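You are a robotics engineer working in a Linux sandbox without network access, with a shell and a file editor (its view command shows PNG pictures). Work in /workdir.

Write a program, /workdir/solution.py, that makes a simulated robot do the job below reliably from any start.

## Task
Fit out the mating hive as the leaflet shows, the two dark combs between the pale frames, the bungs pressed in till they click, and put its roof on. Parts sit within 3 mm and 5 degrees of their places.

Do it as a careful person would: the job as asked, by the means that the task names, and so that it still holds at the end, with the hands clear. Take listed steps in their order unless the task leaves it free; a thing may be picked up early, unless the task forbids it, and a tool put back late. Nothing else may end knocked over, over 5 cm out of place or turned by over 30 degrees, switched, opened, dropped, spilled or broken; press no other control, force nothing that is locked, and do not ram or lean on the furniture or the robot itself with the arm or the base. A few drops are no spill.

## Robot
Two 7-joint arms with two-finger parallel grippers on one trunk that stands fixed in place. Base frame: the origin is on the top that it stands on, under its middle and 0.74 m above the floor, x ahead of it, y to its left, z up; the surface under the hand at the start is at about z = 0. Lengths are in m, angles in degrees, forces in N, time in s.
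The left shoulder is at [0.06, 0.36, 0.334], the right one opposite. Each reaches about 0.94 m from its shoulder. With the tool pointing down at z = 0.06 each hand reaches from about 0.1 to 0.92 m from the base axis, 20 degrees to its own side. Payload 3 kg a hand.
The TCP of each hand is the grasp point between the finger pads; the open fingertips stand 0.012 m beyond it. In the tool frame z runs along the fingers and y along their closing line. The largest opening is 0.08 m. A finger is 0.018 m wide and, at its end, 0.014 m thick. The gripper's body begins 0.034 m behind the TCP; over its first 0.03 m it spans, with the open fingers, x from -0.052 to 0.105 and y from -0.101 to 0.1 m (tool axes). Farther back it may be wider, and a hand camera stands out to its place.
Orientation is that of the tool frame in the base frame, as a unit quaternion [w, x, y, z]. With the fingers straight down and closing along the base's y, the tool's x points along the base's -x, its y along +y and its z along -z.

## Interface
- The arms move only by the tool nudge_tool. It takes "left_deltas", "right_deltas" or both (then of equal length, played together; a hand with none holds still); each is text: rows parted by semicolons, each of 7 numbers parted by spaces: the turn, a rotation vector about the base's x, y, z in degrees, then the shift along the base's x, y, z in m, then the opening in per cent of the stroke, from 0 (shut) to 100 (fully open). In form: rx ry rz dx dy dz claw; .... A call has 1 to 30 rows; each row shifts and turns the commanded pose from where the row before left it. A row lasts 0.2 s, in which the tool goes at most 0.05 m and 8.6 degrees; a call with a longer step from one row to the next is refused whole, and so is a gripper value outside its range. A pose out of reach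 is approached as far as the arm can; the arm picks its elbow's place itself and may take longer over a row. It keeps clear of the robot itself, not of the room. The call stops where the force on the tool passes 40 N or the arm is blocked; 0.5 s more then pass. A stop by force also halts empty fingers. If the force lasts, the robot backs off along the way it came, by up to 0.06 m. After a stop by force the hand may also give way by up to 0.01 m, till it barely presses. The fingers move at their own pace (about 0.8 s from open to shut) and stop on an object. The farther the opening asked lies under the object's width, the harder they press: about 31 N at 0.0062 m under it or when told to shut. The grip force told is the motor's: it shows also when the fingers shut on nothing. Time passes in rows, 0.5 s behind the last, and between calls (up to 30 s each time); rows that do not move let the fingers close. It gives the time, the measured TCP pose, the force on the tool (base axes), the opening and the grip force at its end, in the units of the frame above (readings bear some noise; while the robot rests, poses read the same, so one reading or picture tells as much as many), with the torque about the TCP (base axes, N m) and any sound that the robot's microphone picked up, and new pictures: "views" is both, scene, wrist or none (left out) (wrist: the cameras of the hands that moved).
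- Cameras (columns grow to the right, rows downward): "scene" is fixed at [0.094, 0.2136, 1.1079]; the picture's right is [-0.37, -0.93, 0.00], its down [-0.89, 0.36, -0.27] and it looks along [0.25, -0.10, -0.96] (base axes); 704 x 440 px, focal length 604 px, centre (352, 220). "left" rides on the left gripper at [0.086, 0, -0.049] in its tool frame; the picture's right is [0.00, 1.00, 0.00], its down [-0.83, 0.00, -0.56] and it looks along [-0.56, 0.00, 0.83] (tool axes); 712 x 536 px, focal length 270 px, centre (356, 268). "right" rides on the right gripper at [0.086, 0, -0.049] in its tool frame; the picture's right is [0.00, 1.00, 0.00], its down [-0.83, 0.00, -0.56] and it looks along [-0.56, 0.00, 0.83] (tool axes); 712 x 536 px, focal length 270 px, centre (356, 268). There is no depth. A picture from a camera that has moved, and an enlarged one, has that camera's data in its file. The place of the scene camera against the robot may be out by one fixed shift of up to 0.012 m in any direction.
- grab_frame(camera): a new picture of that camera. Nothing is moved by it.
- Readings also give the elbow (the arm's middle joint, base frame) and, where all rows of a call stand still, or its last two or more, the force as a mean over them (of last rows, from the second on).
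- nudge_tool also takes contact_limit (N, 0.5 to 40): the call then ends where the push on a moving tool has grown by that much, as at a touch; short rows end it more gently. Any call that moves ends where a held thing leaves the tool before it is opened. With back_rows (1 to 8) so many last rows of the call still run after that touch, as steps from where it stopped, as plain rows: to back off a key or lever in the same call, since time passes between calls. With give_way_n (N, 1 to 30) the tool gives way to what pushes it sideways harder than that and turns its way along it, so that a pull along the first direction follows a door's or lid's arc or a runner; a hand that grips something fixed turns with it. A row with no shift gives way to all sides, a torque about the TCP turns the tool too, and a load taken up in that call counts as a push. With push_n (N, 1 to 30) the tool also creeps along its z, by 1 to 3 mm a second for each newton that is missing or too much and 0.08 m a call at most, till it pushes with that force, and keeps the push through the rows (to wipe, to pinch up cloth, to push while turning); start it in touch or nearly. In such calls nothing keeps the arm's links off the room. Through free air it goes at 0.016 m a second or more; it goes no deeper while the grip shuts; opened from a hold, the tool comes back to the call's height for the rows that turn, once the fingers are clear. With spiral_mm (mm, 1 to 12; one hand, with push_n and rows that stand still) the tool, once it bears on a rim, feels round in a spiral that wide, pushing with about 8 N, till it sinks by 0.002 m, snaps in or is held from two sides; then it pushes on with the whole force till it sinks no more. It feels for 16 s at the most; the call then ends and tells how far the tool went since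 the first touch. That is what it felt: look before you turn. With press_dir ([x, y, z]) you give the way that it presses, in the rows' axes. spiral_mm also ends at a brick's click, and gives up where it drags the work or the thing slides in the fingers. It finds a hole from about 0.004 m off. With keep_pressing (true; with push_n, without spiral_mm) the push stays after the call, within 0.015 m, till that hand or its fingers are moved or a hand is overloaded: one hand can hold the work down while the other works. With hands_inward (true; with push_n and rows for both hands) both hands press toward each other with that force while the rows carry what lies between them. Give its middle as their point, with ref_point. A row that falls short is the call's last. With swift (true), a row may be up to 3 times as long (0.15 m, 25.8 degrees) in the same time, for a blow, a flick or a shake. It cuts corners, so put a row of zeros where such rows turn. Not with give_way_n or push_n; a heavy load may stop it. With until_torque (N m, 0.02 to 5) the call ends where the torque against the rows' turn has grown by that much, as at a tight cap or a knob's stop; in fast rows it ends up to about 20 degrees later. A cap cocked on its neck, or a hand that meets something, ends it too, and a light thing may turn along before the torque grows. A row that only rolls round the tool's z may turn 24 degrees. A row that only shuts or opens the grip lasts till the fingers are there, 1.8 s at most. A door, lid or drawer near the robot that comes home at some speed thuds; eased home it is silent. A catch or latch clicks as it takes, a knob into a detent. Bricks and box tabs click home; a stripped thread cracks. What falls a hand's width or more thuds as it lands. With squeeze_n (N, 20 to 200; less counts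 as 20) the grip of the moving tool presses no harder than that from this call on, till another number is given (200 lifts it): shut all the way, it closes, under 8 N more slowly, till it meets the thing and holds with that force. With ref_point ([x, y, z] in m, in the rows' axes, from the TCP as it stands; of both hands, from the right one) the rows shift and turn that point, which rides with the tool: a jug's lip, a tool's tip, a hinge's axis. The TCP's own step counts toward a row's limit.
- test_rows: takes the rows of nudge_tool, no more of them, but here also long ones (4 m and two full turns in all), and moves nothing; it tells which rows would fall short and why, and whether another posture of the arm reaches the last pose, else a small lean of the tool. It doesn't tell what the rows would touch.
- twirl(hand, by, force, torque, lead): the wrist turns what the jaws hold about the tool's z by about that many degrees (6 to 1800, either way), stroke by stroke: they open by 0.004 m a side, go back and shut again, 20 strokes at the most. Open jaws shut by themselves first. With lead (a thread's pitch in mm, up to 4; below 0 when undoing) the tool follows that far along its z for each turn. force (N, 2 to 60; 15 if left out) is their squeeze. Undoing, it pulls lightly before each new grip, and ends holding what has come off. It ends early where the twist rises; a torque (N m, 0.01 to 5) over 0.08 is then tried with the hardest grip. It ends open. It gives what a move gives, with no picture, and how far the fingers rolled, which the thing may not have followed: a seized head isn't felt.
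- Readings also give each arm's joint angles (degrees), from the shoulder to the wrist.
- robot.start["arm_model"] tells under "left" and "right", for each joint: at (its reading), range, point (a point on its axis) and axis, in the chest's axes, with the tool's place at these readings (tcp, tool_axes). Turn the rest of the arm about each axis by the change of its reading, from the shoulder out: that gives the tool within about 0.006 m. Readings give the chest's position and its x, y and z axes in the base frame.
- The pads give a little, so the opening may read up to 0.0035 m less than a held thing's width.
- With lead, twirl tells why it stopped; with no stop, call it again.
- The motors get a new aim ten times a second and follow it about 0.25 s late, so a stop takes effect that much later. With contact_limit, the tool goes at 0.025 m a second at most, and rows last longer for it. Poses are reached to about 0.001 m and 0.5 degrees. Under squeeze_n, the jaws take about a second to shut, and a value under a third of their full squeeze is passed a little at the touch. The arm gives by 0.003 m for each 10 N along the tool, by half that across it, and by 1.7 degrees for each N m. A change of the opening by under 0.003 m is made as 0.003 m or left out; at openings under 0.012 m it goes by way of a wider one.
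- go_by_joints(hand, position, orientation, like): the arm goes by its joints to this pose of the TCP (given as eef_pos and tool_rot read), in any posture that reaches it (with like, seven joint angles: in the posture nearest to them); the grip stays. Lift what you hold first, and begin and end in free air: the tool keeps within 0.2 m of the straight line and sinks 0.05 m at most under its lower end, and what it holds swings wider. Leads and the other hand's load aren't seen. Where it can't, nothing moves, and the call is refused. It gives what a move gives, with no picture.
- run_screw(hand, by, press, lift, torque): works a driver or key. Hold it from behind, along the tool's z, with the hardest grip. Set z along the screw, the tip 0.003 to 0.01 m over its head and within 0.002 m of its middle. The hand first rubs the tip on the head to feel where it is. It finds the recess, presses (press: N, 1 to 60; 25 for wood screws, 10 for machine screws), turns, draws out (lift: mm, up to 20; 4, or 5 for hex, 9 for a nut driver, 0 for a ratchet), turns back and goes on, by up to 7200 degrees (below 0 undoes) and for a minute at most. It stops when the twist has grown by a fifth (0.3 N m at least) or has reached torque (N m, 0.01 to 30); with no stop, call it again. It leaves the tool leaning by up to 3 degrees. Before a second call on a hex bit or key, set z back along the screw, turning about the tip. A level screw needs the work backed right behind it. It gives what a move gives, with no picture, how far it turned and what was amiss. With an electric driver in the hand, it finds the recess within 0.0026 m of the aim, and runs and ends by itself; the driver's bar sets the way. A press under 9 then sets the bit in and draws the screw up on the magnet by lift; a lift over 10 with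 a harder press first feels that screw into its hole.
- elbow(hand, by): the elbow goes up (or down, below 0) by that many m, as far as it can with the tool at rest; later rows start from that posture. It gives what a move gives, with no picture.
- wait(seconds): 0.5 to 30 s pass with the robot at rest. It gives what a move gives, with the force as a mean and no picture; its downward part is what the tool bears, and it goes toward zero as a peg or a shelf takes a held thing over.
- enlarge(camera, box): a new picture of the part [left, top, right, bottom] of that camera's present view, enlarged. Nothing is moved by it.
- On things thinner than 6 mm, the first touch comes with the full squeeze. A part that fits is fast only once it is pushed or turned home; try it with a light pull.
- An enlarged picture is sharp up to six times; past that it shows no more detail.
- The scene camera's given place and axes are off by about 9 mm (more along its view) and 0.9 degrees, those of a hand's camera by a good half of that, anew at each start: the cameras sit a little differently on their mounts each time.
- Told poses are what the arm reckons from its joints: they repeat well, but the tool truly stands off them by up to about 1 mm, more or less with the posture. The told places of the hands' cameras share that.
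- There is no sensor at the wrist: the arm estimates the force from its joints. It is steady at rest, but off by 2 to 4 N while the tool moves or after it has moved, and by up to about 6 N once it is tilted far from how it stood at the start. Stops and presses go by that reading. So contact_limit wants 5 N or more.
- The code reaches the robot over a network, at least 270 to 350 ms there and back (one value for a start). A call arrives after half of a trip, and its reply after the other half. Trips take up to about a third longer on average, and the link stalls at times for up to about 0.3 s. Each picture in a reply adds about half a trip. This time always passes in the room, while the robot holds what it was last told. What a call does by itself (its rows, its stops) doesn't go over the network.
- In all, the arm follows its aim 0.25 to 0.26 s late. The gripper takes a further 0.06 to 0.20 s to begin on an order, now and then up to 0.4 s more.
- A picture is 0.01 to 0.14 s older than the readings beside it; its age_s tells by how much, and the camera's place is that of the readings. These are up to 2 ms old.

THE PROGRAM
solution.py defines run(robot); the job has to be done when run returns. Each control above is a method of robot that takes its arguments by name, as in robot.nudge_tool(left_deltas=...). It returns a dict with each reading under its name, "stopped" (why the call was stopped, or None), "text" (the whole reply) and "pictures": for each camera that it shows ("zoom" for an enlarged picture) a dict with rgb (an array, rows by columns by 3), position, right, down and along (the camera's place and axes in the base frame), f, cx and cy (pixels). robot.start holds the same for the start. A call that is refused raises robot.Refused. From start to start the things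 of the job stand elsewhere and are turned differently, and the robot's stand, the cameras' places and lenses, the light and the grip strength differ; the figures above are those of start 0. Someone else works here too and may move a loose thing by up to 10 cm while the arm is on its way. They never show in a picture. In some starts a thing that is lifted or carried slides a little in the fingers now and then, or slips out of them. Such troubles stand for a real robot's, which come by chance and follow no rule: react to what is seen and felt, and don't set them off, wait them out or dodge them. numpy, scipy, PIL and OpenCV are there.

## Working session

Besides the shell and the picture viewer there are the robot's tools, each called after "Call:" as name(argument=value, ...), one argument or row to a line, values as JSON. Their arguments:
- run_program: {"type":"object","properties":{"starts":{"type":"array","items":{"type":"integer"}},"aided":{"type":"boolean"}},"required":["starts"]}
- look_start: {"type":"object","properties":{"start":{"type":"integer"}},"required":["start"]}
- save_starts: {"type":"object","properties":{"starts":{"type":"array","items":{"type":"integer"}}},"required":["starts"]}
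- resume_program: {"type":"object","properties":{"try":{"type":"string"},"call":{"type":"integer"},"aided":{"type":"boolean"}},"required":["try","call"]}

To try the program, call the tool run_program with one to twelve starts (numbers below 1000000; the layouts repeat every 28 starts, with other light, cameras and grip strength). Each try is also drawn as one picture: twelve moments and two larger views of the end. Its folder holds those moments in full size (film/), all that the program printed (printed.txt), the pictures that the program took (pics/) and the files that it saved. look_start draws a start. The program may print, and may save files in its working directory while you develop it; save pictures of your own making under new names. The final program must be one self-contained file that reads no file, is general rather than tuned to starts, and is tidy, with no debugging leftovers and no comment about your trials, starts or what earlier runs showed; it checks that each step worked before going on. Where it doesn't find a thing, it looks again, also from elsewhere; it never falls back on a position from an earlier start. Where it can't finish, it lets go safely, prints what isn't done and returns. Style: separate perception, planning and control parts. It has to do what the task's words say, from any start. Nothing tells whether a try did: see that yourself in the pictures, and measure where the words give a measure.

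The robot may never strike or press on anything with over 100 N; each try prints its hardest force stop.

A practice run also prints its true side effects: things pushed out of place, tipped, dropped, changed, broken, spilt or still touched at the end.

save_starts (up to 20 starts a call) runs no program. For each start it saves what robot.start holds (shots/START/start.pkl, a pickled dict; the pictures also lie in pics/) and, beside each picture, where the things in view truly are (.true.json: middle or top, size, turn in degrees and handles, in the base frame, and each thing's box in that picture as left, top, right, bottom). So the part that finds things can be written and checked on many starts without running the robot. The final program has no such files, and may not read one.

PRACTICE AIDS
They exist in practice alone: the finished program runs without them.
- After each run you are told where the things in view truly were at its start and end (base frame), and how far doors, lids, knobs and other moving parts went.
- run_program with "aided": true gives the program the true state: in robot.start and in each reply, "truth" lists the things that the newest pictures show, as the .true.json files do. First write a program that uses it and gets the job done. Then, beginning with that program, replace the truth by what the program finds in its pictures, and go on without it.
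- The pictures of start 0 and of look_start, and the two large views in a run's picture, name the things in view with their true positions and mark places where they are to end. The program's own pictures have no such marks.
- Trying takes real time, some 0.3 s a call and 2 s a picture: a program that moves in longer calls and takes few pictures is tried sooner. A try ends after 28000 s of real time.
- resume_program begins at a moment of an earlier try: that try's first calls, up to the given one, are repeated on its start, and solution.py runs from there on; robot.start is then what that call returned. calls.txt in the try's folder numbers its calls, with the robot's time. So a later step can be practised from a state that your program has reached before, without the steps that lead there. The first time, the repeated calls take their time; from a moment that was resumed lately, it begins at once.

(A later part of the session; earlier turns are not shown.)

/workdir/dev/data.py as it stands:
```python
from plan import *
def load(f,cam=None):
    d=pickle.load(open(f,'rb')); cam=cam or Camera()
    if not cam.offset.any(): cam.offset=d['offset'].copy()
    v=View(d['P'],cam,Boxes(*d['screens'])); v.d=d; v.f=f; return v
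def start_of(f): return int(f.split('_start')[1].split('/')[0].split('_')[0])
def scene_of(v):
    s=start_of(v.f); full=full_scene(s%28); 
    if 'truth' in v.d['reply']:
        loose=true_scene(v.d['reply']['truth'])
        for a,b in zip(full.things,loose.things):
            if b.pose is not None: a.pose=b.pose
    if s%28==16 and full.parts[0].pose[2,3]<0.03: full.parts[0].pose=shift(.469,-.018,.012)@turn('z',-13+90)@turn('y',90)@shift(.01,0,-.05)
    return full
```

```bash
cd /workdir
cat > dev/lg.sh <<'E'
#!/bin/sh
# compact log
sed -E "s/ +/ /g; s/\[ /[/g; s/ \]/]/g; s/'contact_limit'/cl/; s/ M=\[[^]]*\]//; s/ -> .*//; s/t=[0-9.]+ //" "$1" | grep -v grab_frame
E
sh dev/lg.sh runs/017_start3/log.txt | sed -n '15,135p' | cut -c1-190
```

```text
#21 go_by r n=1 p=[545.9 -394.4 360.7] F=[1. 0.5 0.9] w=80.0 
 calib [325.1 -200.3 0.2] [0. 0. -0.03] [-5.44 -6.66 6.81 8.87 2.52 -11.22]
 best LEAFLET sup=0.76 col=0.80 n=603 [644.2 -240.5 1.9] [-0.13 33.17 0.11] 1.9s
 best ROOF sup=0.92 col=0.85 n=2297 [512. -500.1 -1.7] [-0.05 -0.01 -180.] 1.3s
 best EXCLUDER sup=0.88 col=0.81 n=1682 [490.4 25. 8.] [-0.13 0.04 -176.13] 0.8s
 best COMB sup=0.84 col=0.78 n=1742 [487.4 64.7 8.1] [0.1 0.1 3.94] 0.8s
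 best COMB sup=0.83 col=0.75 n=1821 [484.9 105. 7.8] [0.17 0.1 4.06] 0.3s
 best FOUNDATION sup=0.82 col=0.71 n=1874 [482.2 144.8 7.9] [0.15 0.06 4.01] 3.5s
 best FOUNDATION sup=0.84 col=0.75 n=1649 [479.4 183.7 8.2] [-0.38 -0.02 3.9] 3.1s
 best RACK sup=0.89 col=0.81 n=1525 [486.7 84.8 -0.3] [0.07 -0.03 3.87] 2.3s
 best CROWN sup=0.96 col=0.94 n=1878 [195.2 -530.9 1.8] [0.24 0.11 94.88] 0.9s
 best FEEDER sup=0.96 col=0.90 n=3198 [512.3 -264.8 0.2] [-0.17 -0. 41.33] 2.9s
 best BUNG sup=0.93 col=0.97 n=496 [322.2 99.2 -0.2] [-0. -0.04 -20.3] 0.4s
 best BUNG sup=0.94 col=0.95 n=515 [328. 34.3 -0.3] [-0.01 -0.04 -15.51] 0.4s
 best GATE sup=0.88 col=0.92 n=1264 [260.5 275.4 2.] [-0.15 -75.82 149.12] 2.1s
==== gate (after call 22)
PLAN fit gate right cost 3.3 tilt -0 Hold(point=(0, 0, 50), axis=90, width=60, depth=12, spare=20, drop=0.0, cost=0.0, fits=True) 2.5s
STEP take
#23 nudge r n=1 p=[545.7 -393.5 361.] F=[1.2 0.8 1.1] w=80.0 
#24 go_by l n=1 p=[209.4 510.4 584.1] F=[0.4 0.9 -0.6] w=80.0 
#25 go_by r n=1 p=[301.9 251.1 270.] F=[0.5 -0.2 -0.2] w=80.0 
 fit GATE s=3 sup=1.00 n=106 d=[0.4 -0.34 -0.13] r=[-0.18 -0. -0.04]
#27 nudge r n=8 p=[302.1 251.4 59.5] F=[-0.7 -0.2 0.1] w=80.0 
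 fit GATE s=3 sup=0.92 n=128 d=[0.06 -0.01 -0.] r=[-0.02 -0.13 -0.]
#29 nudge r n=12 {cl: 6.0} p=[302.4 249.9 15.] F=[0.2 -0.2 -0.5] w=80.0 
#30 nudge r n=1 p=[301.9 250.3 14.6] F=[0.6 -0.1 -0.6] w=59.3 
#31 nudge r n=4 p=[301.7 249.4 45.2] F=[-0.3 -0.7 -2.1] w=59.3 
#32 nudge r n=8 p=[302.1 249.2 270.6] F=[0.6 -0.8 -2.1] w=59.3 
STEP hand_over
#33 nudge l n=1 p=[210.3 510.3 583.9] F=[0.1 1.8 -0.4] w=40.0 
#34 go_by r n=1 p=[596.5 -233.9 361.] F=[-0.1 0.3 -1.3] w=59.3 
#35 go_by r n=1 p=[379.7 -646.4 413.7] F=[1.1 0.1 -0.6] w=59.3 
#36 go_by l n=1 p=[379.6 359.5 413.9] F=[-1.6 0. 1.] w=40.0 
#37 go_by r n=1 p=[420.5 -14.4 335.6] F=[1.4 -0.3 0.] w=59.3 
 fit GATE s=2 sup=0.74 n=112 d=[3.18 -0.76 -0.14] r=[-0.33 -5.52 -0.06]
 fit GATE s=8 sup=0.85 n=111 d=[3.17 -0.71 -1.46] r=[-0.18 -5.14 0.03]
#39 go_by l n=1 p=[420.4 86.8 408.6] F=[-1.4 0.6 -0.4] w=40.0 
#40 nudge l n=1 p=[418.8 75.8 384.7] F=[-1.1 -0.4 0.] w=40.0 
 fit GATE s=2 sup=0.80 n=155 d=[0.03 1.31 2.24] r=[0.22 0.52 0.2]
 fit GATE s=4 sup=0.80 n=154 d=[-0.17 1.32 2.58] r=[0.26 0.41 0.3]
#42 nudge l n=1 p=[419.4 52.4 369.4] F=[-1.3 0.1 -0.4] w=40.0 
 fit GATE s=2 sup=0.87 n=140 d=[-0.04 -0.31 -0.69] r=[0.2 -0.89 -0.32]
#44 nudge l n=9 {cl: 6.0} p=[419.2 29.2 351.4] F=[-1.1 0. -0.2] w=40.0 
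#45 nudge l n=1 p=[419.5 29.4 351.4] F=[0.3 -0.4 -0.2] w=17.5 
#46 nudge r n=1 p=[419.8 -14.5 335.2] F=[2.2 0.2 0.7] w=80.0 
#47 nudge r n=4 p=[420.3 -30.1 360.9] F=[1. 0.2 -0.3] w=80.0 
#48 nudge r n=2 p=[419.8 -56.2 403.5] F=[1. 0.3 0.7] w=80.0 
STEP insert
#49 go_by r n=1 p=[379.5 -646.8 413.4] F=[0.3 1.1 -0.6] w=80.0 
#50 go_by l n=1 p=[226.6 -200. 270.] F=[0.3 0.4 0.] w=17.5 
 fit GATE s=2 sup=0.87 n=118 d=[-1.42 -0.7 1.82] r=[-0.23 0.99 -0.15]
 fit HIVE s=1.5 sup=0.96 n=493 d=[0.53 0.48 -0.03] r=[0.03 -0.03 0.13]
#52 nudge l n=1 p=[227.1 -200.6 270.2] F=[0.5 0.7 -0.1] w=17.5 
#53 nudge l n=7 p=[227.7 -200.1 170.6] F=[0.2 0.1 -0.1] w=17.5 
 fit GATE s=2 sup=0.85 n=116 d=[-1.01 -0.27 -0.3] r=[0.01 0.62 -0.03]
 fit HIVE s=1.5 sup=0.94 n=414 d=[0.71 0.3 0.17] r=[0.07 -0.04 0.13]
#55 nudge l n=13 {cl: 8.0} p=[227.3 -199.9 150.6] F=[-0.2 0.2 0.1] w=17.5 
#56 nudge l n=12 {cl: 8.0} p=[227.3 -199.7 107.2] F=[-0.5 1.2 1.1] w=17.5 stopped in row 12 (left hand): the force on the tool changed by as much as was asked; the commanded pose now lies on
#57 nudge l n=1 p=[227.2 -199.8 107.1] F=[-0.5 1. 1.] w=20.5 
#58 nudge l n=4 p=[227.3 -199.7 137.6] F=[-0.7 0.2 0.] w=20.5 
#59 nudge l n=5 p=[227.8 -199.9 270.2] F=[-0.4 1.8 -0.9] w=20.5 
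#60 nudge l n=1 p=[227.4 -199.9 270.2] F=[-0.4 1.8 -0.6] w=80.0 
STEP check_seated
 fit HIVE s=1.5 sup=0.92 n=621 d=[0.42 0.54 0.15] r=[0.03 -0.01 0.12]
 fit GATE s=1.5 sup=0.87 n=128 d=[0.37 0.15 -0.44] r=[-0.01 -1.03 0.02]
==== excluder (after call 61)
PLAN fit excluder left cost 0.9 tilt -0 Hold(point=(0, 0, 112), axis=90, width=6, depth=20, spare=14, drop=0.0, cost=0.0, fits=True) 0.4s
STEP take
#62 nudge l n=1 p=[227.4 -199.9 270.2] F=[-0.4 1.8 -0.6] w=20.2 
#63 go_by l n=1 p=[490.4 24.7 269.9] F=[0.1 0.1 0.3] w=20.2 
 fit EXCLUDER s=3 sup=1.00 n=82 d=[-0. -0.2 -0.07] r=[0.06 0.36 0.11]
#65 nudge l n=4 p=[489.6 25.4 156.] F=[-1. 0.2 -0.3] w=20.2 
 fit EXCLUDER s=3 sup=1.00 n=82 d=[0.07 -0.22 0.41] r=[0.07 -0.12 0.09]
#67 nudge l n=12 {cl: 6.0} p=[490.4 25.5 113.] F=[0.2 0.2 0.6] w=20.2 
#68 nudge l n=1 p=[490.3 25.6 113.] F=[0. 0.4 1.] w=6.0 
#69 nudge l n=4 p=[489.8 25.8 143.2] F=[-1.2 0. -0.7] w=6.0 
#70 nudge l n=5 p=[489.7 25.5 269.9] F=[-0.3 0.1 -0.8] w=6.0 
STEP insert
#71 go_by l n=1 p=[326.2 -242.1 269.8] F=[0.2 0.3 -0.7] w=6.0 
 fit EXCLUDER s=2 sup=0.93 n=99 d=[0.82 -0.15 -0.24] r=[0.2 -0.67 0.02]
 fit HIVE s=1.5 sup=0.96 n=426 d=[0.09 0.13 -0.34] r=[-0.05 -0.04 0.15]
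#73 nudge l n=1 p=[324.3 -243.4 270.2] F=[0.5 0.8 -0.8] w=6.0 
#74 nudge l n=2 p=[324.3 -242.6 247.8] F=[-0.5 2.2 -0.2] w=6.0 
 fit EXCLUDER s=2 sup=0.94 n=100 d=[-0.43 0.17 0.26] r=[0.03 0.26 -0.]
 fit HIVE s=1.5 sup=0.94 n=413 d=[0. 0.26 0.06] r=[-0.04 -0.04 0.13]
#76 nudge l n=12 {cl: 8.0} p=[325.7 -242.5 226.] F=[-0.9 1.8 -0.2] w=6.0 
#77 nudge l n=28 {cl: 8.0} p=[325.6 -242.2 117.1] F=[-0.9 3. 1.6] w=6.0 stopped in row 28 (left hand): the force on the tool changed by as much as was asked; the commanded pose now lies on t
#78 nudge l n=1 p=[325.3 -243. 117.1] F=[-0.5 1.2 0.9] w=8.1 
#79 nudge l n=4 p=[325. -242.8 146.7] F=[0. 0.5 -0.1] w=8.1 
#80 nudge l n=5 p=[325.3 -242.1 269.7] F=[-0.4 1. 0.3] w=8.1 
#81 nudge l n=1 p=[325.3 -242.3 270.1] F=[-0.5 1.1 0.5] w=80.0 
STEP check_seated
 fit HIVE s=1.5 sup=0.93 n=436 d=[0.04 0.17 -0.06] r=[-0.04 -0.02 0.05]
 fit EXCLUDER s=1.5 sup=1.00 n=78 d=[-0.15 0.07 0.05] r=[-0.05 0.02 0.16]
==== feeder (after call 82)
PLAN fit feeder left cost 3.5 tilt -0 Hold(point=(0, 0, 105), axis=0, width=12, depth=16, spare=20, drop=0.0, cost=0.5, fits=True) 0.6s
STEP take
#83 nudge l n=1 p=[325.3 -242.3 270.1] F=[-0.5 1.1 0.5] w=31.9 
#84 go_by l n=1 p=[512.1 -264.3 269.6] F=[-0.9 0.4 -1.] w=31.9 
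 fit FEEDER s=3 sup=1.00 n=298 d=[0.21 -0.08 0.32] r=[-0.01 -0.07 0.09]
#86 nudge l n=5 p=[512. -264.7 145.7] F=[0.3 1.1 0.4] w=31.9 
 fit FEEDER s=3 sup=0.99 n=273 d=[-0.29 -0.06 -0.05] r=[-0.01 -0.05 0.06]
#88 nudge l n=12 {cl: 6.0} p=[511.7 -265.1 102.4] F=[-0.4 1.7 0.4] w=31.9 
#89 nudge l n=1 p=[511.6 -265. 102.] F=[-0.1 1.5 0.3] w=11.7 
#90 nudge l n=4 p=[512.2 -265.1 132.3] F=[-0.4 -0.3 -2.2] w=11.7 
#91 nudge l n=5 p=[512.2 -264.7 269.9] F=[-0.5 0.9 -1.4] w=11.7 
STEP insert
#92 go_by l n=1 p=[325. -278.7 270.1] F=[0.9 1.6 -2.4] w=11.7 
 fit FEEDER s=2 sup=0.94 n=245 d=[-0.83 -0.74 0.18] r=[-0.05 0.03 0.06]
 fit HIVE s=1.5 sup=0.83 n=137 d=[0.23 -0.69 0.22] r=[-0. -0. 0.05]
#94 nudge l n=1 p=[325.7 -280.2 269.9] F=[0.6 1.5 -2.6] w=11.7 
#95 nudge l n=2 p=[326.1 -280. 245.2] F=[-0.1 2. -1.1] w=11.7 
 fit FEEDER s=2 sup=0.94 n=246 d=[-0.32 0.45 -0.05] r=[0.05 -0.1 -0.04]
 fit HIVE s=1.5 sup=0.82 n=123 d=[-0.15 -0.49 0.18] r=[-0. -0. 0.06]
#97 nudge l n=12 {cl: 8.0} p=[325.4 -279.7 223.1] F=[0.1 1.8 -2.2] w=11.7 
#98 nudge l n=28 {cl: 8.0} p=[326. -279.8 113.9] F=[-1. 2. 3.7] w=11.7 
#99 nudge l n=1 p=[326. -279.7 113.8] F=[-0.7 1.1 0.] w=14.7 
#100 nudge l n=4 p=[325.6 -279.1 140.7] F=[-0.8 1.6 0.4] w=14.7 
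#101 nudge l n=5 p=[325.3 -279.4 269.2] F=[-0.3 1.2 0.4] w=14.7 
#102 nudge l n=1 p=[325.1 -279.7 268.8] F=[-0.4 1.2 0.5] w=79.6 
STEP check_seated
```

```bash
cd /workdir; sh dev/lg.sh runs/017_start3/log.txt | sed -n '136,400p' | grep -v -E "go_by|n=1 p=" | cut -c1-150 | awk '/second comb/{f=1} /first pale/{f=0} !f' | head -90; tail -5 runs/017_start3/log.txt | cut -c1-200
```

```text
 fit HIVE s=1.5 sup=0.96 n=279 d=[0.11 -0.06 0.02] r=[-0.02 -0.02 0.06]
 fit FEEDER s=1.5 sup=0.93 n=214 d=[0.14 0.33 -1.08] r=[0.41 0.25 -0.12]
==== first comb (after call 103)
PLAN fit first comb left cost 0.9 tilt -0 Hold(point=(0, 0, 100), axis=90, width=20, depth=12, spare=6, drop=0.0, cost=0.0, fits=True) 0.2s
STEP take
 fit COMB s=3 sup=1.00 n=119 d=[-0.35 0.04 0.98] r=[0.01 0.22 0.11]
#107 nudge l n=4 p=[487.7 64.4 154.2] F=[-1.4 0.2 0.4] w=26.3 
 fit COMB s=3 sup=1.00 n=121 d=[0.2 0.11 -0.18] r=[-0.03 -0.15 -0.03]
#109 nudge l n=12 {cl: 6.0} p=[487.5 64.5 109.1] F=[-1.2 0.9 0.8] w=26.3 
#111 nudge l n=4 p=[487.2 64.7 138.2] F=[-1. 1.8 -1.5] w=19.2 
#112 nudge l n=5 p=[487.3 65.2 269.8] F=[0.1 1.7 -0.8] w=19.2 
STEP insert
 fit COMB s=2 sup=0.89 n=128 d=[1.74 0.05 -0.24] r=[0.48 -0.24 -0.37]
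 fit HIVE s=1.5 sup=0.93 n=386 d=[0.29 0.04 0.21] r=[-0.06 -0.05 0.11]
#116 nudge l n=2 p=[326.6 -179.5 247.8] F=[-0.9 -0.2 1.] w=19.2 
 fit COMB s=2 sup=0.92 n=131 d=[-0.46 0.06 0.19] r=[0.03 0.08 0.46]
 fit HIVE s=1.5 sup=0.94 n=408 d=[0.43 0. 0.19] r=[-0.07 -0.06 0.07]
#118 nudge l n=12 {cl: 8.0} p=[326.5 -179.2 226.] F=[-1.7 -0.6 0.6] w=19.2 
#119 nudge l n=19 {cl: 8.0} p=[326.8 -179.9 152.9] F=[-1.4 0.4 0.5] w=19.2 
 fit COMB s=2 sup=0.99 n=110 d=[0.13 -0.35 0.15] r=[-0.03 -0.06 0.03]
 fit HIVE s=1.5 sup=0.93 n=332 d=[0.26 0.5 0.44] r=[-0.12 -0.07 0.1]
#122 nudge l n=12 {cl: 8.0} p=[326.1 -179.5 131.1] F=[0.4 -1.6 -0.8] w=19.2 
#123 nudge l n=2 {cl: 8.0} p=[326.4 -179.5 124.7] F=[-0.1 -0.3 0.5] w=19.2 
#125 nudge l n=4 p=[325.9 -178.8 154.1] F=[-0.1 0.7 0.1] w=22.2 
#126 nudge l n=4 p=[326.2 -178.7 270.5] F=[0.1 0. -1.2] w=22.2 
STEP check_seated
 fit HIVE s=1.5 sup=0.95 n=432 d=[0.24 -0.06 0.13] r=[-0.05 -0.06 0.1]
 fit COMB s=1.5 sup=1.00 n=109 d=[-0.76 0.87 -0.06] r=[-0.04 0.23 0.23]
==== first pale frame (after call 162)
PLAN fit first pale frame left cost 1.4 tilt -0 Hold(point=(0, 0, 100), axis=90, width=20, depth=7, spare=6, drop=8, cost=0.0, fits=True) 0.3s
STEP take
 fit FOUNDATION s=3 sup=0.97 n=119 d=[0.61 0.18 1.6] r=[-0.01 -0.46 -0.03]
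#166 nudge l n=4 p=[482.3 144.9 159.6] F=[-1.8 0.5 -0.4] w=25.7 
 fit FOUNDATION s=3 sup=0.96 n=120 d=[-0.7 0.4 -0.94] r=[-0.08 0.1 0.04]
#168 nudge l n=12 {cl: 6.0} p=[481.1 144.6 113.8] F=[-0.7 -0.1 -0.1] w=25.7 
#170 nudge l n=4 p=[480.6 144.8 143.2] F=[-2. 1.1 -0.4] w=19.1 
#171 nudge l n=5 p=[480.8 144.5 270.2] F=[-2.1 0.6 -1.] w=19.1 
STEP insert
 fit FOUNDATION s=2 sup=0.84 n=122 d=[-0.55 0.06 0.49] r=[-0.24 0.52 0.05]
 fit HIVE s=1.5 sup=0.94 n=364 d=[0.19 -0.4 0.41] r=[-0.01 -0.05 0.01]
#175 nudge l n=2 p=[325.1 -216.7 252.8] F=[-0.7 1.2 -0.3] w=19.1 
 fit FOUNDATION s=2 sup=0.93 n=119 d=[0.2 -0.63 -0.27] r=[0.06 -0.32 -0.07]
 fit HIVE s=1.5 sup=0.94 n=366 d=[0.29 -0.43 0.04] r=[-0.03 -0.06 0.06]
#177 nudge l n=13 {cl: 8.0} p=[325.2 -216.7 230.5] F=[-0.5 -0.1 0.5] w=19.1 
#178 nudge l n=19 {cl: 8.0} p=[325. -216.9 157.6] F=[-0.7 0.4 0.2] w=19.1 
 fit FOUNDATION s=2 sup=0.90 n=106 d=[-0.55 -0.02 -0.41] r=[0.01 0.15 0.07]
 fit HIVE s=1.5 sup=0.94 n=256 d=[0.27 -0.25 0.14] r=[-0.1 -0.05 0.]
#181 nudge l n=11 {cl: 8.0} p=[324.7 -216.7 139.] F=[-1.4 0.8 -1.] w=19.1 
#183 nudge l n=4 p=[325.1 -216.8 168.7] F=[-1.2 1.2 -0.3] w=22.1 
#184 nudge l n=4 p=[325. -216.3 271.] F=[-1.6 1. -1.7] w=22.1 
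STEP check_seated
 fit HIVE s=1.5 sup=0.96 n=404 d=[0.12 -0.06 0.05] r=[-0.05 -0.04 0.02]
 fit FOUNDATION s=1.5 sup=1.00 n=109 d=[1.38 0.16 -0.12] r=[-0. -0.09 -0.09]
==== second pale frame (after call 186)
PLAN fit second pale frame left cost 1.3 tilt -0 Hold(point=(0, 0, 100), axis=90, width=20, depth=7, spare=6, drop=8, cost=0.0, fits=True) 0.3s
STEP take
 fit FOUNDATION s=3 sup=1.00 n=119 d=[-1.04 0.23 1.04] r=[0.03 0.39 0.18]
#190 nudge l n=4 p=[479.3 184.6 159.6] F=[-1.9 0.8 0.] w=25.7 
 fit FOUNDATION s=3 sup=1.00 n=120 d=[0.6 -0.12 -0.57] r=[0.04 -0.2 -0.02]
#192 nudge l n=12 {cl: 6.0} p=[479.2 184.1 113.5] F=[-0.6 0.9 0.9] w=25.7 
#194 nudge l n=4 p=[478.7 184.2 143.5] F=[-1.4 0.8 -1.1] w=19.1 
#195 nudge l n=5 p=[478.9 183.7 270.1] F=[-0.5 0.1 -1.2] w=19.1 
STEP insert
 fit FOUNDATION s=2 sup=0.77 n=125 d=[-0.03 0.63 -1.46] r=[0.89 0.28 0.17]
 fit FOUNDATION s=8 sup=0.77 n=122 d=[3.08 -0.39 -0.73] r=[0.39 -1.45 -0.16]
 fit HIVE s=1.5 sup=0.94 n=334 d=[0.27 -0.61 -0.18] r=[0.04 0.09 0.04]
#199 nudge l n=2 p=[323.4 -105.7 252.7] F=[-0.8 1.1 0.2] w=19.1 
 fit FOUNDATION s=2 sup=0.88 n=125 d=[-0.09 0.2 1.12] r=[0.11 -0.04 -0.07]
 fit HIVE s=1.5 sup=0.95 n=370 d=[0.28 -0.43 -0.04] r=[0.02 0.05 0.04]
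#201 nudge l n=12 {cl: 8.0} p=[325.5 -105.5 230.5] F=[-0.1 0.2 0.1] w=19.1 
#202 nudge l n=19 {cl: 8.0} p=[325.4 -105.2 158.5] F=[-1.1 0.6 -0.4] w=19.1 
 fit FOUNDATION s=2 sup=0.94 n=107 d=[1.42 0.14 0.05] r=[0.01 -0.9 -0.16]
 fit HIVE s=1.5 sup=0.89 n=252 d=[0.42 -0.53 -0.1] r=[0.01 -0.01 -0.04]
#205 nudge l n=11 {cl: 8.0} p=[325.6 -105.2 140.5] F=[-2.7 1.6 5.7] w=19.1 
 fit FOUNDATION s=2 sup=0.93 n=101 d=[0.06 -0.26 0.1] r=[-0.04 0.31 0.12]
 fit HIVE s=1.5 sup=0.84 n=242 d=[0.63 -0.74 0.06] r=[0.02 -0.01 -0.07]
#208 nudge l n=3 {cl: 8.0} p=[325.7 -105.5 140.5] F=[-0.8 0.9 8.3] w=19.1 
#210 nudge l n=4 p=[325.1 -104.7 166.4] F=[-1.3 -0.5 -0.2] w=22.1 
#211 nudge l n=4 p=[325.2 -104.6 269.9] F=[-0.6 -0.1 -0.4] w=22.1 
STEP check_seated
 fit HIVE s=1.5 sup=0.95 n=429 d=[0.45 -0.26 0.05] r=[0.05 0.03 -0.]
 fit FOUNDATION s=1.5 sup=0.79 n=114 d=[0.93 -0.18 0.73] r=[-0. -0.02 0.05]
 fit FOUNDATION s=4 sup=0.99 n=119 d=[0.01 0.6 6.78] r=[0.27 -0.1 -0.01]
PRINT second pale frame: the second pale frame doesn't sit right
STEP recover
PRINT second pale frame: there is no way to take the second pale frame to its seat
STEP recover
PRINT second pale frame: there is no way to take the second pale frame to its seat
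STEP recover
PRINT second pale frame: there is no way to take the second pale frame to its seat
STEP recover
PRINT second pale frame: there is no way to take the second pale frame to its seat
STEP recover
PRINT Stopped: the second pale frame could not be fitted.
PRINT Not done: second pale frame, crown board, first bung, second bung, roof
```

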